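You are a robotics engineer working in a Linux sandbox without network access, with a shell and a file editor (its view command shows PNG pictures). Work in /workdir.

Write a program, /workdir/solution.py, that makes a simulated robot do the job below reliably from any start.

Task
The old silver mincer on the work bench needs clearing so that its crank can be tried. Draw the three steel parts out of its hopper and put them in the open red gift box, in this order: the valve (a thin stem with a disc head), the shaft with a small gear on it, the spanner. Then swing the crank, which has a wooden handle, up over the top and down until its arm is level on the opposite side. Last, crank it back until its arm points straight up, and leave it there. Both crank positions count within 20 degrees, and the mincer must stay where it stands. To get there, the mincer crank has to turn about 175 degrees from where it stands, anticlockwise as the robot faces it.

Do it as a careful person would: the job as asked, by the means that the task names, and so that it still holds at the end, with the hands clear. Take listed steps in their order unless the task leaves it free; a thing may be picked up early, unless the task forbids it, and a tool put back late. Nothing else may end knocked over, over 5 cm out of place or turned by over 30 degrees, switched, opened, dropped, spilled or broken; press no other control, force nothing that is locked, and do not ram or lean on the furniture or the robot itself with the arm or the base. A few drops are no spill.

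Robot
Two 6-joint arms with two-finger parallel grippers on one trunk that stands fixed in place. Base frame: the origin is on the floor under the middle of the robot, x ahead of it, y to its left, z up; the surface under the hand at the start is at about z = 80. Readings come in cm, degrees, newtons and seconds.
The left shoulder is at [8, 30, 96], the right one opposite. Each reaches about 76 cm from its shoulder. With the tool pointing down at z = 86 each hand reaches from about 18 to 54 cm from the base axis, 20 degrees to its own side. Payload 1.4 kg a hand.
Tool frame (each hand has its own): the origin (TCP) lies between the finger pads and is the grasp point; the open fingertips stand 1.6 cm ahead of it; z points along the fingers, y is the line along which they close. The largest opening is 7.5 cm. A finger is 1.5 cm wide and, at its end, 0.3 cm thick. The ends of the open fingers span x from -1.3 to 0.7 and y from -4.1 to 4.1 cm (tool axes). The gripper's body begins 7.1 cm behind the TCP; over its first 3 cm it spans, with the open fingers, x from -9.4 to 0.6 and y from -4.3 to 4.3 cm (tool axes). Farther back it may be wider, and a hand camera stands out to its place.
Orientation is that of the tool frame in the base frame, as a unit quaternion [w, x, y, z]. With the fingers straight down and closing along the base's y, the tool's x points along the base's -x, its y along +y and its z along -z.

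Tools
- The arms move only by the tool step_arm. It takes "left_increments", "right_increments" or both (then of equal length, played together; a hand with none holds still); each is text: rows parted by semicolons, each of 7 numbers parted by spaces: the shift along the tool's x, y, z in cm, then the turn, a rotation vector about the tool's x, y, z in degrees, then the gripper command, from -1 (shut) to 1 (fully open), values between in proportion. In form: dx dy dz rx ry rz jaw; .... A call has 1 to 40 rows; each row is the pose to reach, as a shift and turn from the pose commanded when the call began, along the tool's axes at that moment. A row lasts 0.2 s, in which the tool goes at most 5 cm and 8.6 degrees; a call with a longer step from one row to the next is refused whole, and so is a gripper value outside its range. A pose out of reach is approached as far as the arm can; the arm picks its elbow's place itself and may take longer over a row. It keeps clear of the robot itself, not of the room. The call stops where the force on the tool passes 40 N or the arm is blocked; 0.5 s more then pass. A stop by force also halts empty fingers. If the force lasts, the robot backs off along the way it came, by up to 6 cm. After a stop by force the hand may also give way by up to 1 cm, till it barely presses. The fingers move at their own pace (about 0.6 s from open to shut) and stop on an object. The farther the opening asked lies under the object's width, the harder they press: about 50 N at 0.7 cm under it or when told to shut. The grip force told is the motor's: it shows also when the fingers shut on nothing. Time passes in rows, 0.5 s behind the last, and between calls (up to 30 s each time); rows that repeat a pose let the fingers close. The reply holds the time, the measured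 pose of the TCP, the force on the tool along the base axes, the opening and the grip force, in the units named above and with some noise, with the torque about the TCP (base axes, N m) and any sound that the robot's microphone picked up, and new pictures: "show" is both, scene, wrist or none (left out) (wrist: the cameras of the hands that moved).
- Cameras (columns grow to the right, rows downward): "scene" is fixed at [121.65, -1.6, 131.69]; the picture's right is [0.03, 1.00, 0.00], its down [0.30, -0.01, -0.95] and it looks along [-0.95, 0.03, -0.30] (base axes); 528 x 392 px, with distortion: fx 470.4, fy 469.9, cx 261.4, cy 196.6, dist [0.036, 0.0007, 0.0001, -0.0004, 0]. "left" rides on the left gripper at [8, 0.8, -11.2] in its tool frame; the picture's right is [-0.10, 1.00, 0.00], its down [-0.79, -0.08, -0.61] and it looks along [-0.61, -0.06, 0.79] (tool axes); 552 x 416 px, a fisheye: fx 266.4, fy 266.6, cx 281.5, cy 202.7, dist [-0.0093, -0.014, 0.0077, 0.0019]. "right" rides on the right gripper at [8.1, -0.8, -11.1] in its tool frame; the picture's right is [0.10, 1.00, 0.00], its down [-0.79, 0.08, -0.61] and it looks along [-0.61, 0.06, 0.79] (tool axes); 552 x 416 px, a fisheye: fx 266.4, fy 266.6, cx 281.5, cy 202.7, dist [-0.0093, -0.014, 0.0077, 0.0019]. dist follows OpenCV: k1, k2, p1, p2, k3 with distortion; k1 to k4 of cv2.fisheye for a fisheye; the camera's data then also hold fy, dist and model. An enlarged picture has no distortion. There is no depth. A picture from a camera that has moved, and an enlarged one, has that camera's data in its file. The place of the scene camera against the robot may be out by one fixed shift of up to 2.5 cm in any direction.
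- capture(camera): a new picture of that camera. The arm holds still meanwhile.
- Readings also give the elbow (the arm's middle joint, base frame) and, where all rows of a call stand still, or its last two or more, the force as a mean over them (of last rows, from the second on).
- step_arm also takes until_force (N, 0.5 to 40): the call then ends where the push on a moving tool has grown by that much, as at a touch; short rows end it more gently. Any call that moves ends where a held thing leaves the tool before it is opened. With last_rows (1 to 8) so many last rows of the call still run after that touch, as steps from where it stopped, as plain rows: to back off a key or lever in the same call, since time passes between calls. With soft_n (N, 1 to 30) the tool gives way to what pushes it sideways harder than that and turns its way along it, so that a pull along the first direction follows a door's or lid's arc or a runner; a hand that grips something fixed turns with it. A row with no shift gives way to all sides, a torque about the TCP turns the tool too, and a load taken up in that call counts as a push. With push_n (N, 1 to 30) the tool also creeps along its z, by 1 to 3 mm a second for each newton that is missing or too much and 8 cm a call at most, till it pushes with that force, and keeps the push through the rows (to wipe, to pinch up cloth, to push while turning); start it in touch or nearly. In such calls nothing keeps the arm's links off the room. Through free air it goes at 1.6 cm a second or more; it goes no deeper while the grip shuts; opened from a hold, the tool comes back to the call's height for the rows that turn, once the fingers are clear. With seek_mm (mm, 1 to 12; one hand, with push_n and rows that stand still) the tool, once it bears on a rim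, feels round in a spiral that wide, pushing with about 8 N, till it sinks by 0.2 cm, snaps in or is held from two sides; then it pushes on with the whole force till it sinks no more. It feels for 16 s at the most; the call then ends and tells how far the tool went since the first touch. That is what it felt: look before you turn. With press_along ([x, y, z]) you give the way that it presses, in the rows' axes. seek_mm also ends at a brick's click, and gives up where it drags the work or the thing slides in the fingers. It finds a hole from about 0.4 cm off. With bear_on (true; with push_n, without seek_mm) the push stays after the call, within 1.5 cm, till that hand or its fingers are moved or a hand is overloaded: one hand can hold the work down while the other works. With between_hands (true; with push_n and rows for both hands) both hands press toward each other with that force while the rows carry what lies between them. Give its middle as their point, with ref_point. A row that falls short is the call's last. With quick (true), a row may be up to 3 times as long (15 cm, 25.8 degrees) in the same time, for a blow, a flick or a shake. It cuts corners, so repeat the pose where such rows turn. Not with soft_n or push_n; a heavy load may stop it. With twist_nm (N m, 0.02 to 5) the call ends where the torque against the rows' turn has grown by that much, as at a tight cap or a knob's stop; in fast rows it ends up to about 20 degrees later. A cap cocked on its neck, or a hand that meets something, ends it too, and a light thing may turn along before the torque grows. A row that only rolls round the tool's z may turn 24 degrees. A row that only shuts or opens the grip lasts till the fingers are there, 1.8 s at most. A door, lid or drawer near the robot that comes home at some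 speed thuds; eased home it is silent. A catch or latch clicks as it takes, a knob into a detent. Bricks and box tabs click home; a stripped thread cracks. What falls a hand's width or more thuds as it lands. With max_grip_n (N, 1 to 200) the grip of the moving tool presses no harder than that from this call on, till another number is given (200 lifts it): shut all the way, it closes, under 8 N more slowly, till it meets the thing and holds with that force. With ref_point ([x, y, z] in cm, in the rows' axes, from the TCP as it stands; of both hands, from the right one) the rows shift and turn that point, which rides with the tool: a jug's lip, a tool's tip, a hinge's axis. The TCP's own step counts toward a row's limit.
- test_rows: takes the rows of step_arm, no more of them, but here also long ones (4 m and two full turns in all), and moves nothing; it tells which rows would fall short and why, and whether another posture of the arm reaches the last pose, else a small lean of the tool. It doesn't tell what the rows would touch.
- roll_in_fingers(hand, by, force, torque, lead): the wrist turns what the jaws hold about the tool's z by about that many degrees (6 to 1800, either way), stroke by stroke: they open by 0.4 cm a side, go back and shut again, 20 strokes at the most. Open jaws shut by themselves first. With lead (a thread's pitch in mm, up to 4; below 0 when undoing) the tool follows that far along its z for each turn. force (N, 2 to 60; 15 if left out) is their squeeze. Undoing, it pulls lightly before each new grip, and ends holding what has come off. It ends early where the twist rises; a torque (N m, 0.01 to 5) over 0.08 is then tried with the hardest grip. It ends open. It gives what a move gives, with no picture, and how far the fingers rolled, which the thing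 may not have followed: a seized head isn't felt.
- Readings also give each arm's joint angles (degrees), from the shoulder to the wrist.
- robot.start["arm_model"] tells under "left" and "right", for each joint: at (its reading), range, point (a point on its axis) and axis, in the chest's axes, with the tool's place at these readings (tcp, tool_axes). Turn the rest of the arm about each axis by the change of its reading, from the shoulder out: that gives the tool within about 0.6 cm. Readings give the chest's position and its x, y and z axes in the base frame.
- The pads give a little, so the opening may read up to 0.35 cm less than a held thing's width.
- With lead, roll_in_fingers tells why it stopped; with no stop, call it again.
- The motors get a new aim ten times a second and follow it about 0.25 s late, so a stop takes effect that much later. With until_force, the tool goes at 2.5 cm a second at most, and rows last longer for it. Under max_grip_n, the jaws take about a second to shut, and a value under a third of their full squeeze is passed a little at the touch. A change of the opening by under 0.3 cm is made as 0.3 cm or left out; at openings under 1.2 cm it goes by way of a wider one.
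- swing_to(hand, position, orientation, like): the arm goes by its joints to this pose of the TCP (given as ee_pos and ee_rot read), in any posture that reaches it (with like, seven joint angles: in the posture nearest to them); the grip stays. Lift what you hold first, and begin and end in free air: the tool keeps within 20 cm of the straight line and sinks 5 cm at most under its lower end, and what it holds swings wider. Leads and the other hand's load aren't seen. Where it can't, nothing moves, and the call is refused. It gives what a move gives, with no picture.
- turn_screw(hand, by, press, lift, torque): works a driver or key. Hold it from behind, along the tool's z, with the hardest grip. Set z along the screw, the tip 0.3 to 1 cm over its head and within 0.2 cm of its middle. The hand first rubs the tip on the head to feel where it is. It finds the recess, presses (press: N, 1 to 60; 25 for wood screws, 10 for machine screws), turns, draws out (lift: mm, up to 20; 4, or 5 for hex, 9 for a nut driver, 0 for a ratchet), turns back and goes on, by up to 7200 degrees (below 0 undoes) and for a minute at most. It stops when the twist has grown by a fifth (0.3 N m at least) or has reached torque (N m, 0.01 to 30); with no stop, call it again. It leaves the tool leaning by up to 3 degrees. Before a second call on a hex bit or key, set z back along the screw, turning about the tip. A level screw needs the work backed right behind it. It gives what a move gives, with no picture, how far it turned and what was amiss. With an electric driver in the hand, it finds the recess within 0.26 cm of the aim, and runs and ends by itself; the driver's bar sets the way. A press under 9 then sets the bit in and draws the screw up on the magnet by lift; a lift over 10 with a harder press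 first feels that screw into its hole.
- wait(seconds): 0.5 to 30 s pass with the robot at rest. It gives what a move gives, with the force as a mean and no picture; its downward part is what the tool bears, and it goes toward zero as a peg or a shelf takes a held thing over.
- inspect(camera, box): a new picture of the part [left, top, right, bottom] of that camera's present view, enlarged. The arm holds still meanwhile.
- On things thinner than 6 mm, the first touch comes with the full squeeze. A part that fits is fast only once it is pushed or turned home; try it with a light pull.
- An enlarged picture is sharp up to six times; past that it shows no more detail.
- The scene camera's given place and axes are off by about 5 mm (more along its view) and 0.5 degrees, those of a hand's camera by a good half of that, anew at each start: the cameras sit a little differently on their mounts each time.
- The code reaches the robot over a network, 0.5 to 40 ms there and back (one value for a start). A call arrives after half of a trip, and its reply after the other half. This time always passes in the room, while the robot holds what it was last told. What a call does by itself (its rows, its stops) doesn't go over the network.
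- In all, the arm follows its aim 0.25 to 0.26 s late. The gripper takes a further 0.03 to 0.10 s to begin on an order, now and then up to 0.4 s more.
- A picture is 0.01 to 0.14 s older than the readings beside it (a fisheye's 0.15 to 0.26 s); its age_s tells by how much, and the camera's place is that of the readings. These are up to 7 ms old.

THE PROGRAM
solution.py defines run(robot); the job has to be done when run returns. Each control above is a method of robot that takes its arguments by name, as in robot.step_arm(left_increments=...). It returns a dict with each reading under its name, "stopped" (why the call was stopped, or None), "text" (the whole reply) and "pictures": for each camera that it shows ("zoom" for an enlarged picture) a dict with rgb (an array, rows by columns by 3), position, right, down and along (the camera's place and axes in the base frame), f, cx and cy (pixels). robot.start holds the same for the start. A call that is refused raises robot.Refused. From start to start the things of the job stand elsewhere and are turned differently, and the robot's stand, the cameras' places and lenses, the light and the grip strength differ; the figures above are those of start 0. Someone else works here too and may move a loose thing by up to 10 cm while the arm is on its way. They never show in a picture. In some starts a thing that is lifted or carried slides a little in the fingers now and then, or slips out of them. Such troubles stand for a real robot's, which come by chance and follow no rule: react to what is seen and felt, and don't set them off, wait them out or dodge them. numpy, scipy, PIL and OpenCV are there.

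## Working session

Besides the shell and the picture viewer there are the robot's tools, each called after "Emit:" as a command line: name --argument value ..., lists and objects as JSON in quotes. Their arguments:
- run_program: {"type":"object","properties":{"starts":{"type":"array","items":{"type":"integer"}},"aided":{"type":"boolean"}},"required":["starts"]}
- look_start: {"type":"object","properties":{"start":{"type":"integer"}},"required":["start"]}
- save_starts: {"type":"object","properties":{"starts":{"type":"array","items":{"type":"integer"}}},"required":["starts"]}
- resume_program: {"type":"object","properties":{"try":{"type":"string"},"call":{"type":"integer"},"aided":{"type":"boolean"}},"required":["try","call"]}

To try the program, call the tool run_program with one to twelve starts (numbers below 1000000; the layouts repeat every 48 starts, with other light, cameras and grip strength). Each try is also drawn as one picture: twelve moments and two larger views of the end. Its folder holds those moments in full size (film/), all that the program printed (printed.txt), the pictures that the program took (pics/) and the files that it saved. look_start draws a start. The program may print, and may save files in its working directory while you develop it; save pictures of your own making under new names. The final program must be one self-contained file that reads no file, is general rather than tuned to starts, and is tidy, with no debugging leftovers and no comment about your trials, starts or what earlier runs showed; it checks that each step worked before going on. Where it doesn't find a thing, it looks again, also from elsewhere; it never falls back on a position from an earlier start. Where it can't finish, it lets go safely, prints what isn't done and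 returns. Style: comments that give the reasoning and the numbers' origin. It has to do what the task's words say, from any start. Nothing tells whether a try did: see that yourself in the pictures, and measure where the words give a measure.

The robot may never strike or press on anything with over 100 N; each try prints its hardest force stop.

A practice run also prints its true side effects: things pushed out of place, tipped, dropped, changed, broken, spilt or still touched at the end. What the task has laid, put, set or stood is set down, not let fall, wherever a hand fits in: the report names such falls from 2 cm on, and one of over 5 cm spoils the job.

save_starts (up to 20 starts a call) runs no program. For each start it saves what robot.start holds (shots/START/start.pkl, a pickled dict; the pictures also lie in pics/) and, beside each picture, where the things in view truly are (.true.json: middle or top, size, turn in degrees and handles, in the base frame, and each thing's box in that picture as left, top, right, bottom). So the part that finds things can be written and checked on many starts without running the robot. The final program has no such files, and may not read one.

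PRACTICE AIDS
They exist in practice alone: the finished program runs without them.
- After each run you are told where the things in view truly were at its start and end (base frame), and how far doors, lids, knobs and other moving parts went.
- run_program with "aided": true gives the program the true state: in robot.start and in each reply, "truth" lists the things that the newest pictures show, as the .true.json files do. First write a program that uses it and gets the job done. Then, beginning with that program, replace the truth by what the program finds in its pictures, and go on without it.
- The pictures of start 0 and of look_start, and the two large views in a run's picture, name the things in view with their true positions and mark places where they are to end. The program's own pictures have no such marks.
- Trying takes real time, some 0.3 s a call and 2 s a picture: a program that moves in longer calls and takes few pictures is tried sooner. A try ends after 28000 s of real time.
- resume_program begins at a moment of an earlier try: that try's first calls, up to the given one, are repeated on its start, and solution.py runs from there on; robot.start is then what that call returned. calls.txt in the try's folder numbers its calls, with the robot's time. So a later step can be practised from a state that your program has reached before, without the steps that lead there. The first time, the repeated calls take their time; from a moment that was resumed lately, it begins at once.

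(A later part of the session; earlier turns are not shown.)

```bash
cd /workdir; ls; wc -l src/*; cat dev/final.sh dev/mk.sh; diff -r src_039 src | head -500
```

```text
dev
pics
runs
shots
solution.py
src
src_016
src_039
src_042
start0
   167 src/a_geometry.py
   221 src/b_vision.py
   119 src/c_things.py
   291 src/d_arms.py
   252 src/e_plan.py
   338 src/f_scene.py
   432 src/g_job.py
    83 src/z_debug.py
  1903 total
#!/bin/bash
cd /workdir; cat src/[a-y]_*.py | sed -e :a -e '/^\n*$/{$d;N;ba' -e '}' > solution.py
#!/bin/bash
cd /workdir; cat src/[a-y]_*.py src/z_debug.py "$@" > solution.py
diff -r src_039/a_geometry.py src/a_geometry.py
10c10
< from itertools import product
---
> from itertools import permutations, product
151c151
<         """Points on the pieces' outlines as seen from eye, step radians apart, and their directions."""
---
>         """Points on the outline as seen from eye, step radians apart, with the directions along it and outward."""
165c165
<         return points[free], along[free]
---
>         return points[free], along[free], aside[free]
diff -r src_039/b_vision.py src/b_vision.py
15c15,17
<         self.shades = blurred(np.log(self.rgb.astype(np.float32) + 25), 0.9)  # steps in these don't depend on the light
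---
>         shades = blurred(np.log(self.rgb.astype(np.float32) + 25), 0.9)  # steps in these don't depend on the light
>         self.grey = shades.mean(2, keepdims=True)
>         self.hue = shades - self.grey  # shadows make no steps in this
49a52,55
>     def index(self, pixels):
>         column, row = np.moveaxis(np.rint(pixels).astype(int), -1, 0)
>         return row.clip(0, self.rgb.shape[0] - 1), column.clip(0, self.rgb.shape[1] - 1)
> 
52,54c58,62
<         column, row = np.moveaxis(np.rint(pixels).astype(int), -1, 0)
<         height, width = self.rgb.shape[:2]
<         return image[(*layer, row.clip(0, height - 1), column.clip(0, width - 1))] * self.shows(pixels)
---
>         return image[(*layer, *self.index(pixels))] * self.shows(pixels)
> 
>     def colours(self, pixels):
>         """Grey steel may be as bright as the orange bench, so the hue counts four times in these."""
>         return self.grey[self.index(pixels)] + 4 * self.hue[self.index(pixels)]
58,59c66
<         grey = self.shades.mean(2, keepdims=True)
<         image = grey + 2 * (self.shades - grey)  # colour steps count double, as shadows make none
---
>         image = self.grey + 2 * self.hue
102a110,115
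> def unlike(colours, others):
>     """How much colours differ, from 0 to 1. The step at a shadow's edge, about 0.3, gives a half."""
>     step = ((colours - others) ** 2).mean(-1)
>     return step / (step + 0.3 ** 2)
> 
> 
108c121
<         self.points = self.along = self.covariance = self.quality = self.score = self.count = None
---
>         self.points = self.along = self.aside = self.covariance = self.quality = self.score = self.count = None
116c129
<         points, along = self.shape.outline(apply(inv(T), self.view.eye), spacing / self.view.focal[0])
---
>         points, along, aside = self.shape.outline(apply(inv(T), self.view.eye), spacing / self.view.focal[0])
118c131
<         self.points, self.along = points[clear], along[clear]
---
>         self.points, self.along, self.aside = points[clear], along[clear], aside[clear]
158,163c171,174
<         points, pixels, normals, _ = self.trace()
<         aside = 0.13 * self.view.focal[0] / norm(points - self.view.eye, axis=1, keepdims=True) * normals  # 1.3 mm
<         shades, colours = np.moveaxis(self.view.shades, 2, 0), np.arange(3)[:, None]
<         step = np.abs(self.view.read(shades, pixels + aside, colours) - self.view.read(shades, pixels - aside, colours))
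<         contrast = np.minimum(step.max(0) / 0.4, 1) * self.view.shows(pixels + aside) * self.view.shows(pixels - aside)
<         edges, wide = self.across(np.array([-1.0, 0, 1])).max(1), norm(self.points[:, :2], axis=1) > 0.7
---
>         inside, outside = (self.view.project(apply(self.pose, self.points + by * self.aside)) for by in (-0.13, 0.25))
>         contrast = unlike(self.view.colours(inside), self.view.colours(outside)) * self.view.shows(outside)
>         edges = self.across(np.array([-1.0, 0, 1])).max(1)
>         wide = np.abs(self.points @ unit(np.cross(Z, apply(inv(self.pose), self.view.eye)))) > 0.7  # cm off its axis
190,195c201,206
< def likeliest(view, shape, poses, screens, count=10):
<     """Of very many poses of a slender shape, each seen about along its x, those that agree best with the edges.
<     Their ends lie 1.5 cm apart at least."""
<     points, along = shape.outline(-100 * X, 0.005)
<     edges = view.edges(3) * view.open_pixels(screens)
<     scores = []
---
> def likeliest(view, shape, poses, screens, count=16):
>     """Of very many poses of a slender shape, each seen about along its x, those that agree best with the edges
>     and stand out most from an even ground. Their ends lie 1.5 cm apart at least."""
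>     points, along, aside = shape.outline(-100 * X, 0.005)
>     marks = np.array([points, points + 0.01 * along, points - 0.25 * aside, points + 0.7 * aside])[:, None]
>     free, scores = view.open_pixels(screens), []
197,202c208,214
<         turned = T[:, :3, :3].transpose(0, 2, 1)
<         at = points @ turned + T[:, None, :3, 3]
<         pixels = view.project(at)
<         way = view.project(at + 0.01 * along @ turned) - pixels
<         bins = np.rint(np.arctan2(way[..., 1], way[..., 0]) / np.pi * BINS + BINS / 2).astype(int) % BINS
<         scores.extend(view.read(edges, pixels, bins).sum(1))
---
>         on, ahead, inside, outside = view.project(marks @ T[:, :3, :3].transpose(0, 2, 1) + T[:, None, :3, 3])
>         bins = np.rint(np.arctan2(*(ahead - on).T[::-1]).T / np.pi * BINS + BINS / 2).astype(int) % BINS
>         shown = view.read(free, inside) * view.read(free, outside)
>         inside, outside = view.colours(inside), view.colours(outside)
>         ground = (shown[:, None] @ outside) / (shown.sum(1)[:, None, None] + 1e-9)
>         merits = view.read(view.edges(3), on, bins), unlike(inside, ground) - unlike(outside, ground)
>         scores.extend(np.maximum((merits * shown).sum(2), 0).prod(0))
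diff -r src_039/c_things.py src/c_things.py
11c11
<     def __init__(self, name, pieces, middle, lean, socket, head, waist, tail_width, rest):
---
>     def __init__(self, name, pieces, middle, lean, socket, head, waist, tail_width, rests):
19,20c19,25
<         # Lying on something level: its middle's height, its slope, and its waist's width as seen from above.
<         self.rests_at, self.slope, self.lying_width = rest
---
>         self.rests = rests  # the ways it can lie on something level: its middle's height, its slope and its roll
>         self.rests_at = rests[0][0]
> 
>     def lying_width(self, T, at):
>         """Its width as seen from above when it lies at T, where a finger covers it about a place on its z."""
>         points = self.shape.wire(0.5)
>         return np.ptp(apply(T, points[np.abs(points[:, 2] - at) < 1.5]) @ unit(np.cross(Z, T[:3, 2])))
35c40
<              head=(5.05, 3.4), waist=(0.0, 0.54), tail_width=0.54, rest=(1.0, 7.8, 0.54))
---
>              head=(5.05, 3.4), waist=(0.0, 0.54), tail_width=0.54, rests=[(1.0, 7.8, 0)])
40c45
<              head=(3.4, 0.8), waist=(-0.3, 2.36), tail_width=0.84, rest=(1.15, 0, 2.36))
---
>              head=(3.4, 0.8), waist=(-0.3, 2.36), tail_width=0.84, rests=[(1.15, 0, 0)])
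43c48
<                head=(3.3, 2.34), waist=(-0.7, 0.4), tail_width=0.4, rest=(0.2, 0, 0.88))
---
>                head=(3.3, 2.34), waist=(-0.7, 0.4), tail_width=0.4, rests=[(0.2, 0, 0), (0.88, 5, 90)])  # flat, on edge
diff -r src_039/d_arms.py src/d_arms.py
239,240c239,240
<     def way_back(self, T):
<         """The way from a pose among the things to the place of rest: first back along the fingers."""
---
>     def way_back(self, T, goal=None):
>         """The way from a pose among the things to the place of rest, or to a goal: first back along the fingers."""
242c242
<         return line(T, clear, 1.5) + self.way_between(clear, self.rest, 3)
---
>         return line(T, clear, 1.5) + self.way_between(clear, self.rest if goal is None else goal, 3)
diff -r src_039/e_plan.py src/e_plan.py
151,152c151,158
< def roomiest(arm, poses, merits, points, obstacles):
<     """Of many tool poses, the one whose merit and room on the way back add up to most; None where none has room."""
---
> def low_way(start, end):
>     """The straight way between two tool poses on the bench, 1 cm over it."""
>     return [shifted(T, Z) for T in (start, *line(start, end, 2))]
> 
> 
> def roomiest(arm, poses, merits, points, obstacles, start=None):
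>     """Of many tool poses, the one whose merit and room add up to most; None where none has room. The room counts
>     on the way back, and on the low way from a start if one is given."""
155,159c161,167
<     for i in reached[np.argsort(-merits[reached])][:150]:
<         if merits[i] + 1 > worth:  # room counts up to 1 cm
<             room = room_for(arm, [poses[i], *arm.way_back(poses[i])[1::2]], points, obstacles)
<             if room > 0.2 and merits[i] + min(room, 1) > worth:
<                 best, worth = poses[i], merits[i] + min(room, 1)
---
>     for i in reached[np.argsort(-merits[reached])]:
>         room = room_for(arm, [poses[i]], points, obstacles) if merits[i] + 1 > worth else 0  # it counts up to 1 cm
>         if room > 0.2:
>             way = arm.way_back(poses[i]) + ([] if start is None else low_way(start, poses[i])[1:])
>             room = min(room, room_for(arm, way, points, obstacles), 1)
>             if room > 0.2 and merits[i] + room > worth:
>                 best, worth = poses[i], merits[i] + room
169,170c177,183
< def hopper_grasp(arm, part, T, obstacles):
<     """A tool pose that takes a part by its head where it leans in the hopper at T, or None."""
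---
> def laden_points(arm, part, held):
>     """Points on a hand and on the part that it holds, with the fingers also as they are to let go of it."""
>     return np.vstack([apply(held, part.shape.wire(1.0)), hand_points(arm.width, 1.2)])
> 
> 
> def hopper_grasp(arms, part, T, obstacles):
>     """The first arm that can take a part by its head where it leans in the hopper at T, and its tool's pose."""
174c187,192
<     return roomiest(arm, poses, -0.01 * (np.abs(turns[:, 1]) + askew), hand_points(part.head_width, 2.5), obstacles)
---
>     for arm in arms:
>         grasp = roomiest(arm, poses, -0.01 * (np.abs(turns[:, 1]) + askew), hand_points(part.head_width, 2.5),
>                          obstacles)
>         if grasp is not None:
>             return arm, grasp
>     raise Trouble("the %s leans where no hand can take it" % part.name)
187,188c205,206
< def bench_grasp(arm, part, T, obstacles):
<     """A tool pose that takes a part by its waist where it lies on the bench at T, or None.
---
> def bench_pose(arm, T, width, more, obstacles):
>     """A tool pose that takes a part of some width at T on the bench, with the fingers so much more open; or None.
192,194c210
<     axis = T[:3, 2] * [1, 1, 0]
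<     middle = apply(T, part.waist_at * Z)
<     heading = bearing(0 * axis, axis)
---
>     middle, heading = T[:3, 3], bearing(0 * Z, T[:3, 2])
196c212
<                          in product((0, 180), range(2, 45, 6), range(-32, 33, 4))])
---
>                          in product((0, 180), range(-16, 45, 6), range(-32, 33, 4))])
198,199c214,215
<     opened, shut = (np.array([finger_pieces(width, FINGER[:2])[k] @ poses[:, 2, :3].T for k in (0, 1)]).min(1)
<                     for width in (part.lying_width + 2, part.lying_width))  # each finger's lowest point
---
>     opened, shut = (np.array([finger_pieces(opening, FINGER[:2])[k] @ poses[:, 2, :3].T for k in (0, 1)]).min(1)
>                     for opening in (width + more, width))  # each finger's lowest point
204c220
<     return roomiest(arm, poses, np.where(below > 0, merits, -np.inf), hand_points(part.lying_width, 2), obstacles)
---
>     return roomiest(arm, poses, np.where(below > 0, merits, -np.inf), hand_points(width, more), obstacles)
207,209c223,241
< def bench_place(arm, part, held, mincer, taker, obstacles):
<     """A tool pose that lays a held part on the free bench before the mincer, in the taker's reach; or None."""
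<     spots = apply(mincer, list(product((-14, -10), range(-12, 21, 4), [0])))
---
> def bench_grasp(arms, part, T, obstacles):
>     """The plainest way to take a part that lies on the bench at T. Under the crank or beside the box, a hand may
>     only get at an end of the part, or come at it askew, so that the closing fingers turn it. Gives the arm, its
>     tool's pose and opening, the part's pose in the shut fingers, and whether it is the first arm's plain grasp."""
>     for skew, arm, at in product((0, 20, -20, 40, -40), arms, (part.waist_at, -4.5, 4.5)):
>         spot = pose(apply(T, at * Z), rot(Z, skew) @ T[:3, :3])
>         turned, width = spot @ pose(-at * Z), part.lying_width(T, at)
>         more = 2 + 3 * np.tan(np.radians(abs(skew)))  # a pad reaches 1.5 cm along the part from the grasp point
>         if not skew or obstacles.distance(apply(turned, part.shape.wire(1.0))).min() > 0:
>             grasp = bench_pose(arm, spot, width, more, obstacles)
>             if grasp is not None:
>                 return arm, grasp, width + more, inv(grasp) @ turned, (skew, arm, at) == (0, arms[0], part.waist_at)
>     raise Trouble("the %s lies where no hand can take it" % part.name)
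> 
> 
> def bench_place(arm, part, held, mincer, taker, obstacles, start=None):
>     """A tool pose that lays a held part on the free bench before the mincer, in the taker's reach; or None.
>     The part's ends stay on the bench, whose edge is 18 cm before the pivot, and best away from the handle."""
>     spots = apply(mincer, list(product((-12, -9), range(-32, 21, 4), [0])))
211,213c243,244
<                          in product(spots, (0, -30, -60), range(2, 45, 8))])
<     poses, carried = tool_poses(settings), apply(held, part.shape.wire(1.0))
<     points = np.vstack([carried, hand_points(arm.width, 1.2)])
---
>                          in product(spots, (30, 0, -30, -60), range(-16, 45, 6))])
>     poses, points = tool_poses(settings), laden_points(arm, part, held)
216a248
>     aside = np.abs(settings[:, 1] - mincer[1, 3] + CRANK_RADIUS)
218,220c250,251
<     merits = 0.5 * np.minimum(taker.slack(tool_poses(settings)), 2) - 0.5 * fall
<     return roomiest(arm, poses, merits, points, obstacles)
< 
---
>     merits = 0.5 * np.minimum(taker.slack(tool_poses(settings)), 2) - fall + 0.05 * np.minimum(aside, 9)
>     return roomiest(arm, poses, merits, points, obstacles, start)
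diff -r src_039/f_scene.py src/f_scene.py
44,47c44,49
<     count, slope = 400 * half ** 2, np.radians(part.slope)
<     middles = np.c_[rng.uniform(-half, half, (count, 2)), np.full(count, part.rests_at)]
<     axes = np.cos(slope) * unit(rng.normal(size=(count, 3)) * [1, 1, 0]) + np.sin(slope) * Z
<     return loose_poses(middles, axes, -Z)
---
>     count, poses = 400 * half ** 2, []
>     for height, slope, roll in part.rests:
>         middles = np.c_[rng.uniform(-half, half, (count, 2)), np.full(count, height)]
>         axes = unit(unit(rng.normal(size=(count, 3)) * [1, 1, 0]) + np.tan(np.radians(slope)) * Z)
>         poses.append(loose_poses(middles, axes, -Z) @ pose(R=rot(Z, roll)))
>     return np.vstack(poses)
248,249c250,251
<     def over_box(self):
<         return np.abs((inv(self.box()) @ self.part_pose())[:2, 3]).max() < BOX_HALF
---
>     def over_box(self, T):
>         return np.abs((inv(self.box()) @ T)[:2, 3]).max() < BOX_HALF
258c260
<         screens = [arm.screen(), self.mincer_screen(), (BOX, self.box())]
---
>         screens = [arm.screen(), (Shape(self.mincer_pieces()), self.mincer()), (BOX, self.box())]
262c264,265
<         if best.distinctness() < 0.16:  # parts reach 0.2 to 0.35, clutter 0.1
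---
>         # A part in plain view reaches 0.14 to 0.4, other things 0.1, and another part in the box 0.14.
>         if best.distinctness() < (0.16 if self.over_box(best.pose) else 0.12):
265c268
<         if self.over_box():
---
>         if self.over_box(best.pose):
303,315c306,320
<         tell that lean, so both hands look. The part gets a new seat."""
<         left, right = self.left, self.right
<         left.move(self.mincer() @ LEFT_POST)
<         poses = self.mincer() @ leaning_poses(part, apply(LEFT_POST, left.lens.eye), self.rng)
<         found = self.search_part(left, part, poses, (1, 1, 1), (8, 8, 8)) and self.see_loose(left)
<         if found:
<             right.move(self.mincer() @ RIGHT_POST)
<             found = self.see_loose(right)
<             right.move(right.rest)
<         left.move(left.rest)
<         if found:
<             self.seats[part] = inv(self.mincer()) @ self.part_pose()
<         return found
---
>         tell that lean, so a hand that finds it has the other look too. The part gets a new seat."""
>         posts = {self.left: LEFT_POST, self.right: RIGHT_POST}
>         for first, second in permutations(posts):
>             first.move(self.mincer() @ posts[first])
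>             poses = self.mincer() @ leaning_poses(part, apply(posts[first], first.lens.eye), self.rng)
>             found = self.search_part(first, part, poses, (1, 1, 1), (8, 8, 8)) and self.see_loose(first)
>             if found:
>                 second.move(self.mincer() @ posts[second])
>                 found = self.see_loose(second)
>                 second.move(second.rest)
>             first.move(first.rest)
>             if found:
>                 self.seats[part] = inv(self.mincer()) @ self.part_pose()
>                 return True
>         return False
319,322c324,327
<         last, over_box = self.part_pose()[:3, 3], self.over_box()
<         places = [(norm(apply(self.mincer(), HOPPER_TOP)[:2] - last[:2]), self.search_hopper),
<                   (0 if over_box else 30, self.search_box_for)]
<         for x, y in product(self.mincer()[0, 3] + np.array([-12, 6]), range(-48, 43, 18)):
---
>         last = self.part_pose()
>         places = [(norm(apply(self.mincer(), HOPPER_TOP)[:2] - last[:2, 3]), self.search_hopper),
>                   (0 if self.over_box(last) else 30, self.search_box_for)]
>         for x, y in product(self.mincer()[0, 3] + np.array([-7, 11]), range(-48, 43, 18)):  # from the bench's edge on
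325c330
<                 places.append((norm(spot[:2] - last[:2]) + 10 * rank, partial(self.search_bench, arm, spot)))
---
>                 places.append((norm(spot[:2] - last[:2, 3]) + 10 * rank, partial(self.search_bench, arm, spot)))
328c333,334
<         if not over_box:
---
>         self.track_loose(part, last)  # rather than anything that was taken for it meanwhile
>         if not self.over_box(last):
331,332c337
<         self.laid[part] = inv(self.box()) @ self.part_pose()
< 
---
>         self.laid[part] = inv(self.box()) @ last
diff -r src_039/g_job.py src/g_job.py
101,110c101,105
<     def reach_for(self, arms, plan, opening):
<         """Brings the first hand for which the function plan finds a grasp of the part to about 9 cm before it.
<         Gives that arm and its hold."""
<         for arm in arms:
<             grasp = plan(arm, self.part, self.part_pose(), self.obstacles(without=self.part))
<             if grasp is not None:
<                 arm.grip(opening)
<                 arm.follow(arm.way_back(grasp)[:5:-1])
<                 return arm, inv(self.part_pose()) @ grasp
<         raise Trouble("the %s lies where no hand can take it" % self.part.name)
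---
>     def reach_for(self, arm, grasp, opening):
>         """Brings a hand to about 9 cm before a grasp of the part. Gives that grasp in the part's frame."""
>         arm.grip(opening)
>         arm.follow(arm.way_back(grasp)[:5:-1])
>         return inv(self.part_pose()) @ grasp
128c123,124
<             arm, hold = self.reach_for((self.left, self.right), hopper_grasp, opening)
---
>             arm, grasp = hopper_grasp((self.left, self.right), part, self.part_pose(), self.obstacles(without=part))
>             hold = self.reach_for(arm, grasp, opening)
311,312c307,310
<         """Takes a part from the bench: with the right hand if that can, else with the left one."""
<         arm, hold = self.reach_for((self.right, self.left), bench_grasp, part.lying_width + 2)
---
>         """Takes a part from the bench. Only with a plain grasp of the right hand does it go on to be measured."""
>         obstacles = self.obstacles()
>         arm, grasp, opening, held, plain = bench_grasp((self.right, self.left), part, self.part_pose(), obstacles)
>         hold = self.reach_for(arm, grasp, opening)
319c317,318
<         if not arm.shut_on(part.lying_width):
---
>         by_waist = arm.shut_on(part.lying_width(self.part_pose(), part.waist_at))
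>         if not 0.1 < arm.width < opening - 1:
321,323c320,324
<         self.squarely = arm is self.right
<         self.carry(arm, hold)
<         arm.withdraw()
---
>         self.carry(arm, inv(held))
>         way = arm.way_back(arm.pose, self.meeting())
>         self.squarely = plain and by_waist and room_for(arm, way[2:], laden_points(arm, part, held), obstacles) > 0.2
>         if self.squarely:
>             arm.follow(way)
326,332c327,339
<         """Lays the part in a hand on the free bench before the mincer."""
<         arm.withdraw()
<         place = bench_place(arm, self.part, inv(arm.pose) @ self.part_pose(), self.mincer(), self.right,
<                             self.obstacles())
<         if place is None:
<             raise Trouble("there is no room on the bench for the " + self.part.name)
<         arm.follow(arm.way_back(place)[:0:-1])
---
>         """Lays the part in a hand on the free bench before the mincer. One that is still on the bench is drawn
>         there under the crank, if there is room for that."""
>         plan = partial(bench_place, arm, self.part, inv(arm.pose) @ self.part_pose(), self.mincer(), self.right,
>                        self.obstacles())
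>         place = plan(arm.pose) if arm.pose[2, 3] < BENCH + 4 else None
>         if place is not None:
>             arm.follow(low_way(arm.pose, place))
>         else:
>             arm.withdraw()
>             place = plan()
>             if place is None:
>                 raise Trouble("there is no room on the bench for the " + self.part.name)
>             arm.follow(arm.way_back(place)[:0:-1])
diff -r src_039/z_debug.py src/z_debug.py
51c51
<         pickle.dump(dict(view={k: x for k, x in v.__dict__.items() if k not in ('maps', 'shades')}, hand=self.pose, joints=self.joints, width=self.width, side=self.side, who=who, state=self.belief.state.copy(), truth=_TRUTH.copy(), cov=self.belief.covariance.copy(), arms=_JOB and {a.side: (a.joints, a.width, a.mount, a.laden, a.lens.pose) for a in (_JOB[0].left, _JOB[0].right)}, track=_JOB and _JOB[0].part and (_JOB[0].anchor(), _JOB[0].nominal), job=_JOB and dict(seats={p.name: T for p, T in _JOB[0].seats.items()}, part=_JOB[0].part and _JOB[0].part.name)), open('v%03d.pkl' % _N[0], 'wb'))
---
>         pickle.dump(dict(view={k: x for k, x in v.__dict__.items() if k not in ('maps', 'grey', 'hue')}, hand=self.pose, joints=self.joints, width=self.width, side=self.side, who=who, state=self.belief.state.copy(), truth=_TRUTH.copy(), cov=self.belief.covariance.copy(), arms=_JOB and {a.side: (a.joints, a.width, a.mount, a.laden, a.lens.pose) for a in (_JOB[0].left, _JOB[0].right)}, track=_JOB and _JOB[0].part and (_JOB[0].anchor(), _JOB[0].nominal), job=_JOB and dict(seats={p.name: T for p, T in _JOB[0].seats.items()}, part=_JOB[0].part and _JOB[0].part.name)), open('v%03d.pkl' % _N[0], 'wb'))
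```

```bash
cd /workdir; cat src/a_geometry.py src/b_vision.py
```

```text
"""Clears a mincer's hopper into a gift box, then swings its crank over to level and back to upright.

The arms are soft and their readings are off by more than a part is thick, so everything is steered by the hand
cameras. Outlines of known shapes are fitted to the pictures (View, fit); each fit tells where a thing stands and
how far an arm is from its readings (Belief, Arm). Ways into the box and grasps of fallen parts are planned from
those shapes (Laying, roomiest). Scene holds the ways to look for things, and Job the steps, each with its check.
"""

from functools import partial
from itertools import permutations, product

import cv2
import numpy as np
from numpy.linalg import inv, norm
from scipy.spatial import ConvexHull
from scipy.spatial.transform import Rotation

# ------------------------------------------------------------------ geometry
# Lengths are in cm and angles in degrees; a pose is a 4 x 4 matrix.

X, Y, Z = np.eye(3)


def unit(v):
    return v / (norm(v, axis=-1, keepdims=True) + 1e-12)


def rot(axis, degrees):
    return Rotation.from_rotvec(unit(axis) * np.radians(degrees)).as_matrix()


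def turn_of(R):
    """The rotation vector of R, in degrees."""
    return np.degrees(Rotation.from_matrix(R).as_rotvec())


def pose(position=(0, 0, 0), R=np.eye(3)):
    T = np.eye(4)
    T[:3, :3], T[:3, 3] = R, position
    return T


def apply(T, points):
    return np.asarray(points, float) @ T[:3, :3].T + T[:3, 3]


def shifted(T, by):
    return pose(by) @ T


def backed(T, distance):
    """The tool pose T, drawn back along its fingers."""
    return T @ pose([0, 0, -distance])


def nudged(T, d, centre):
    """T turned by the rotation vector d[3:] (radians) about centre and shifted by d[:3]."""
    R = Rotation.from_rotvec(d[3:]).as_matrix()
    return pose(centre + d[:3] - R @ centre, R) @ T


def nudge_between(A, B, centre):
    """The nudge about centre that takes A to B."""
    E = B @ inv(A)
    return np.r_[apply(E, centre) - centre, np.radians(turn_of(E[:3, :3]))]


def spread(shift, turn, centre, pivot=None, axes=np.eye(3)):
    """Covariance of a nudge about centre, from standard deviations along and about axes through pivot."""
    lever = np.zeros(3) if pivot is None else centre - pivot
    A = np.block([[axes, np.cross(axes.T, lever).T], [np.zeros((3, 3)), axes]])
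    return A @ np.diag(np.r_[shift * np.ones(3), np.radians(turn) * np.ones(3)] ** 2) @ A.T


def line(A, B, step, turn=6.0):
    """Poses on the straight way from A to B, without A."""
    by = turn_of(A[:3, :3].T @ B[:3, :3])
    shift = B[:3, 3] - A[:3, 3]
    n = int(max(1, np.ceil(norm(shift) / step), np.ceil(norm(by) / turn)))
    return [pose(A[:3, 3] + shift * k / n, A[:3, :3] @ rot(by, norm(by) * k / n)) for k in range(1, n + 1)]


def pointing(heading, tilt, roll=0):
    """Tool axes with the fingers tilted up from straight down (90 is level) toward a heading."""
    return rot(Z, heading) @ rot(Y, -tilt) @ np.diag([-1.0, 1.0, -1.0]) @ rot(Z, roll)


def bearing(start, end):
    """The heading from one point to another."""
    return np.degrees(np.arctan2(end[1] - start[1], end[0] - start[0]))


def lathe(profile, sides=12):
    """Corners of a body of revolution about z, from (z, radius) pairs."""
    angles = np.arange(sides) * 2 * np.pi / sides
    grow = 2 / (1 + np.cos(np.pi / sides))  # so that the polygon is as wide as the circle on average
    return np.array([[grow * r * np.cos(a), grow * r * np.sin(a), z] for z, r in profile for a in angles])


def plate(outline, thickness):
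    """Corners of a plate in the yz plane, from (z, y) pairs."""
    return np.array([[x, y, z] for z, y in outline for x in (-thickness / 2, thickness / 2)])


def block(low, high):
    return np.array([[x, y, z] for x in (low[0], high[0]) for y in (low[1], high[1]) for z in (low[2], high[2])])


def placed(T, pieces):
    return [apply(T, piece) for piece in pieces]


class Shape:
    """A union of convex pieces, each given by its corners. Below the height cut, its outline isn't the thing's."""

    def __init__(self, pieces, cut=-np.inf):
        self.pieces, self.cut = pieces, cut
        self.corners = np.vstack(pieces)
        self.faces, edges = [], []
        for corners in pieces:
            hull = ConvexHull(corners)
            planes = hull.equations
            self.faces.append(planes[np.unique(planes.round(4), axis=0, return_index=True)[1]])
            for i, (triangle, neighbours) in enumerate(zip(hull.simplices, hull.neighbors)):
                for k, j in enumerate(neighbours):
                    if j > i and planes[i, :3] @ planes[j, :3] < 0.99999:
                        a, b = np.delete(triangle, k)
                        edges.append([corners[a], corners[b], planes[i, :3], planes[j, :3]])
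        self.edges = np.array(edges)  # two ends and the normals of the two faces

    def first_hit(self, eye, rays):
        """How far each ray from eye goes until it meets the shape."""
        nearest = np.full(len(rays), np.inf)
        for planes in self.faces:
            slope = rays @ planes[:, :3].T
            t = -(planes[:, :3] @ eye + planes[:, 3]) / np.where(np.abs(slope) < 1e-9, 1e-9, slope)
            enter, leave = np.where(slope < 0, t, 0).max(1), np.where(slope >= 0, t, np.inf).min(1)
            nearest = np.where(enter < leave, np.minimum(nearest, enter), nearest)
        return nearest

    def distance(self, points):
        """A lower bound of each point's distance from the shape, negative inside."""
        return np.min([(points @ planes[:, :3].T + planes[:, 3]).max(-1) for planes in self.faces], axis=0)

    def wire(self, step):
        """Points along all edges, about step apart."""
        points = np.vstack([np.linspace(a, b, 2 + int(norm(b - a) / step)) for a, b, _, _ in self.edges])
        return points[np.unique((2 * points / step).round(), axis=0, return_index=True)[1]]

    def outline(self, eye, step):
        """Points on the outline as seen from eye, step radians apart, with the directions along it and outward."""
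        a, b, n1, n2 = self.edges.transpose(1, 0, 2)
        rim = ((eye - a) * n1).sum(1) * ((eye - a) * n2).sum(1) < 0
        a, b, outward = a[rim], b[rim], (n1 + n2)[rim]
        lengths = norm(unit(b - eye) - unit(a - eye), axis=1)
        ends = np.cumsum(lengths)
        at = np.arange(step / 2, ends[-1], step)
        i = np.searchsorted(ends, at)
        points = b[i] + (a - b)[i] * ((ends[i] - at) / lengths[i])[:, None]
        along = unit((b - a)[i])
        aside = unit(np.cross(along, points - eye))
        aside *= np.sign((aside * outward[i]).sum(1))[:, None]
        # An outline shows only where the eye sees past it, which also drops the seams between pieces.
        free = self.first_hit(eye, unit(points + 0.05 * aside - eye)) > norm(points - eye, axis=1) + 0.4
        return points[free], along[free], aside[free]


# -------------------------------------------------------------------- vision
# Bare steel takes the colour of whatever it mirrors, so things are found by their outlines: a shape's
# outline is laid over the picture's edges and moved until the two agree.

BINS = 12  # edge directions, 15 degrees apart


class View:
    """A picture with its camera; correction moves the camera from where it is read to where it is."""

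    def __init__(self, picture, correction=np.eye(4)):
        axes = np.array([picture["right"], picture["down"], picture["along"]], float).T
        self.pose = correction @ pose(picture["position"], Rotation.from_matrix(axes).as_matrix())
        self.rgb = picture["rgb"]
        shades = blurred(np.log(self.rgb.astype(np.float32) + 25), 0.9)  # steps in these don't depend on the light
        self.grey = shades.mean(2, keepdims=True)
        self.hue = shades - self.grey  # shadows make no steps in this
        self.focal = np.array([picture["f"], picture.get("fy", picture["f"])])
        self.centre = np.array([picture["cx"], picture["cy"]])
        self.fisheye = picture.get("model") == "fisheye"
        terms = picture.get("dist", [0, 0])[:4 if self.fisheye else 2]
        self.distortion = np.r_[terms[::-1], 1]  # a polynomial in the squared radius
        self.maps = {}

    @property
    def eye(self):
        return self.pose[:3, 3]

    def project(self, points):
        local = (points - self.eye) @ self.pose[:3, :3]
        off, depth = norm(local[..., :2], axis=-1, keepdims=True) + 1e-9, local[..., 2:]
        r = np.arctan2(off, depth) if self.fisheye else off / np.maximum(depth, 0.01)
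        r = r * np.polyval(self.distortion, np.minimum(r * r, 2))
        return self.centre + self.focal * local[..., :2] / off * r

    def rays(self, pixels):
        flat = (np.asarray(pixels, float) - self.centre) / self.focal
        r = off = norm(flat, axis=-1, keepdims=True) + 1e-9
        for _ in range(6):
            r = off / np.polyval(self.distortion, r * r)
        angle = r if self.fisheye else np.arctan(r)
        return np.concatenate([flat / off * np.sin(angle), np.cos(angle)], -1) @ self.pose[:3, :3].T

    def on_level(self, pixels, height):
        """Where the pixels' rays meet a level plane; rays that don't go down end far away."""
        rays = self.rays(pixels)
        return self.eye + rays * (height - self.eye[2]) / np.minimum(rays[..., 2:], -1e-3)

    def shows(self, pixels):
        return ((pixels > 2) & (pixels < np.array(self.rgb.shape[1::-1]) - 3)).all(-1)

    def index(self, pixels):
        column, row = np.moveaxis(np.rint(pixels).astype(int), -1, 0)
        return row.clip(0, self.rgb.shape[0] - 1), column.clip(0, self.rgb.shape[1] - 1)

    def read(self, image, pixels, *layer):
        """The image's values at the pixels, zero outside."""
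        return image[(*layer, *self.index(pixels))] * self.shows(pixels)

    def colours(self, pixels):
        """Grey steel may be as bright as the orange bench, so the hue counts four times in these."""
        return self.grey[self.index(pixels)] + 4 * self.hue[self.index(pixels)]

    def thin_edges(self):
        """Edge strength from 0 to 1 for each direction, whatever the light and the grain."""
        image = self.grey + 2 * self.hue
        gx, gy = cv2.Sobel(image, -1, 1, 0) / 8, cv2.Sobel(image, -1, 0, 1) / 8
        xx, yy, xy = (blurred(term.mean(2), 0.6) for term in (gx * gx, gy * gy, gx * gy))
        slope, angle = np.sqrt(np.hypot(xx - yy, 2 * xy)), np.arctan2(2 * xy, xx - yy) / 2
        rows, columns = np.indices(slope.shape, dtype=np.float32)
        before, after = (cv2.remap(slope, columns + k * np.cos(angle), rows + k * np.sin(angle), cv2.INTER_LINEAR)
                         for k in (-1, 1))
        grain = max(0.008, 2 * np.median(slope))
        strength = slope ** 2 / (slope ** 2 + grain ** 2 + 0.5 * blurred(slope ** 2, 4))
        strength *= (slope >= before) & (slope > after)
        return np.float32([strength * np.maximum(np.cos(2 * (angle - k * np.pi / BINS)), 0) ** 4
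                           for k in range(BINS)])

    def edges(self, blur=0.7):
        """The edges, widened by blur pixels. Wide ones lose their local mean, so that clutter earns nothing."""
        if not self.maps:
            self.maps[0] = self.thin_edges()
        if blur not in self.maps:
            layers = [np.minimum(blurred(layer, blur) * blur * np.sqrt(2 * np.pi), 1) for layer in self.maps[0]]
            if blur > 1:
                layers = [layer - 0.7 * blurred(layer, 4 * blur) for layer in layers]
            self.maps[blur] = np.float32(layers)
        return self.maps[blur]

    def clear_of(self, points, screens):
        """Which points no screen, a (shape, pose) pair, hides."""
        clear = np.ones(len(points), bool)
        for shape, T in screens:
            eye, local = apply(inv(T), self.eye), apply(inv(T), points)
            clear &= shape.first_hit(eye, unit(local - eye)) > norm(local - eye, axis=1)
        return clear

    def open_pixels(self, screens):
        """A mask of the pixels that show none of the screens, nor their outlines."""
        rows, columns = np.indices(self.rgb.shape[:2])[:, 2::4, 2::4]
        clear = self.clear_of(self.eye + 1000 * self.rays(np.stack([columns, rows], -1).reshape(-1, 2)), screens)
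        mask = cv2.erode(np.uint8(clear.reshape(rows.shape)), np.ones((3, 3)))
        return cv2.resize(mask, self.rgb.shape[1::-1], interpolation=cv2.INTER_NEAREST)


def blurred(image, sigma):
    return cv2.GaussianBlur(image, (0, 0), sigma)


def unlike(colours, others):
    """How much colours differ, from 0 to 1. The step at a shadow's edge, about 0.3, gives a half."""
    step = ((colours - others) ** 2).mean(-1)
    return step / (step + 0.3 ** 2)


class Match:
    """A shape's outline in a view, at the pose guess nudged by d about centre."""

    def __init__(self, view, shape, guess, centre, screens, d):
        self.view, self.shape, self.guess, self.centre, self.screens, self.d = view, shape, guess, centre, screens, d
        self.points = self.along = self.aside = self.covariance = self.quality = self.score = self.count = None

    @property
    def pose(self):
        return nudged(self.guess, self.d, self.centre)

    def sample(self, spacing):
        T = self.pose
        points, along, aside = self.shape.outline(apply(inv(T), self.view.eye), spacing / self.view.focal[0])
        clear = self.view.clear_of(apply(T, points), self.screens) & (points[:, 2] > self.shape.cut)
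        self.points, self.along, self.aside = points[clear], along[clear], aside[clear]

    def trace(self):
        """The outline's points in the room and in the picture, their normals and those normals' bins."""
        T = self.pose
        points = apply(T, self.points)
        pixels = self.view.project(points)
        normals = unit(self.view.project(apply(T, self.points + 0.01 * self.along)) - pixels)[:, ::-1] * [1, -1]
        bins = np.rint(np.arctan2(normals[:, 1], normals[:, 0]) / np.pi * BINS).astype(int) % BINS
        return points, pixels, normals, bins

    def across(self, steps):
        """The edge strength on short lines across the outline."""
        _, pixels, normals, bins = self.trace()
        return self.view.read(self.view.edges(), pixels[:, None] + steps[:, None] * normals[:, None], bins[:, None])

    def refine(self, prior, reaches):
        """Gauss-Newton steps that draw each point to the edges within some pixels' reach of it."""
        self.sample(4)
        for reach in reaches:
            points, pixels, normals, _ = self.trace()
            slide = np.stack([((self.view.project(points + 0.01 * axis) - pixels) * normals).sum(1) / 0.01
                              for axis in np.eye(3)], 1)
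            J = np.hstack([slide, np.cross(points - self.centre - self.d[:3], slide)])
            step = 0.5 if reach < 2 else 1
            steps = np.arange(-np.ceil(3 * reach), np.ceil(3 * reach) + 0.1, step)
            pull = self.across(steps) ** 2 * np.exp(-steps ** 2 / (2 * reach ** 2)) * step
            total = pull.sum(1)
            weighted = J.T * total / (total + 0.15) / (4 + reach ** 2)  # a clear edge is good to 2 px
            self.covariance = inv(weighted @ J + prior)
            # The window shortens every offset by about a quarter, which the 1.3 makes up for.
            self.d = self.d + self.covariance @ (1.3 * weighted @ (pull @ steps / (total + 1e-9)) - prior @ self.d)
        found = self.across(np.array([-1.0, 0, 1])).max(1).sum()
        self.count = self.view.shows(self.trace()[1]).sum()
        self.quality = found / max(self.count, 1)
        self.score = found - 0.15 * self.count - self.d @ prior @ self.d / 2  # clutter alone gives 0.15 a point

    def distinctness(self):
        """How well a steel part stands out: its edges' strength times the square of its contrast, for the worse of
        its wide and its slim stretch. Wood grain has edges but no contrast, and a rim has no wide stretch."""
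        inside, outside = (self.view.project(apply(self.pose, self.points + by * self.aside)) for by in (-0.13, 0.25))
        contrast = unlike(self.view.colours(inside), self.view.colours(outside)) * self.view.shows(outside)
        edges = self.across(np.array([-1.0, 0, 1])).max(1)
        wide = np.abs(self.points @ unit(np.cross(Z, apply(inv(self.pose), self.view.eye)))) > 0.7  # cm off its axis
        return min(edges[on].mean() * contrast[on].mean() ** 2 if on.sum() > 12 else 0 for on in (wide, ~wide))


def fit(view, shape, guess, centre, doubt, screens=(), draws=4000, finalists=8):
    """The best Match near guess; doubt is the covariance of the nudge about centre."""
    prior, blur = inv(doubt), 4 if view.focal[0] < 500 else 7
    rough = Match(view, shape, guess, centre, screens, np.zeros(6))
    rough.sample(7)
    points, _, _, bins = rough.trace()
    rng = np.random.default_rng(0)  # some draws go far afield, in case the guess is worse than it is thought to be
    nudges = rng.multivariate_normal(np.zeros(6), doubt, draws) * rng.uniform(0.8, 2, (draws, 1))
    scores = np.concatenate([
        view.read(view.edges(blur), view.project(points + d[..., :3] + np.cross(d[..., 3:], points - centre)),
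                  bins).sum(1) for d in np.array_split(nudges[:, None], 1 + draws // 500)])
    scores -= ((nudges @ prior) * nudges).sum(1) / 2
    spots, chosen = view.project(centre + nudges[:, :3]), []
    for i in np.argsort(-scores)[:400]:  # no more than four finalists to a spot, so that rivals get their turn
        if len(chosen) < finalists and sum(norm(spots[i] - spots[j]) < 2 * blur for j in chosen) < 4:
            chosen.append(i)
    matches = [Match(view, shape, guess, centre, screens, nudges[i]) for i in chosen]
    for match in matches:
        match.refine(prior, [blur] * 3 + [0.7 * blur] * 3)
        match.refine(prior, [2.5, 2.5, 2, 2, 1.5, 1.5, 1.2, 1.2])
    return max(matches, key=lambda match: match.score)


def likeliest(view, shape, poses, screens, count=16):
    """Of very many poses of a slender shape, each seen about along its x, those that agree best with the edges
    and stand out most from an even ground. Their ends lie 1.5 cm apart at least."""
    points, along, aside = shape.outline(-100 * X, 0.005)
    marks = np.array([points, points + 0.01 * along, points - 0.25 * aside, points + 0.7 * aside])[:, None]
    free, scores = view.open_pixels(screens), []
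    for T in np.array_split(poses, 1 + len(poses) // 1000):
        on, ahead, inside, outside = view.project(marks @ T[:, :3, :3].transpose(0, 2, 1) + T[:, None, :3, 3])
        bins = np.rint(np.arctan2(*(ahead - on).T[::-1]).T / np.pi * BINS + BINS / 2).astype(int) % BINS
        shown = view.read(free, inside) * view.read(free, outside)
        inside, outside = view.colours(inside), view.colours(outside)
        ground = (shown[:, None] @ outside) / (shown.sum(1)[:, None, None] + 1e-9)
        merits = view.read(view.edges(3), on, bins), unlike(inside, ground) - unlike(outside, ground)
        scores.extend(np.maximum((merits * shown).sum(2), 0).prod(0))
    ends, chosen = np.array([[0, 0, 5, 1], [0, 0, -5, 1]]).T, []
    for T in poses[np.argsort(scores)[::-1][:1000]]:
        if len(chosen) < count and all(norm((T - other) @ ends, axis=0).max() > 1.5 for other in chosen):
            chosen.append(T)
    return chosen
```

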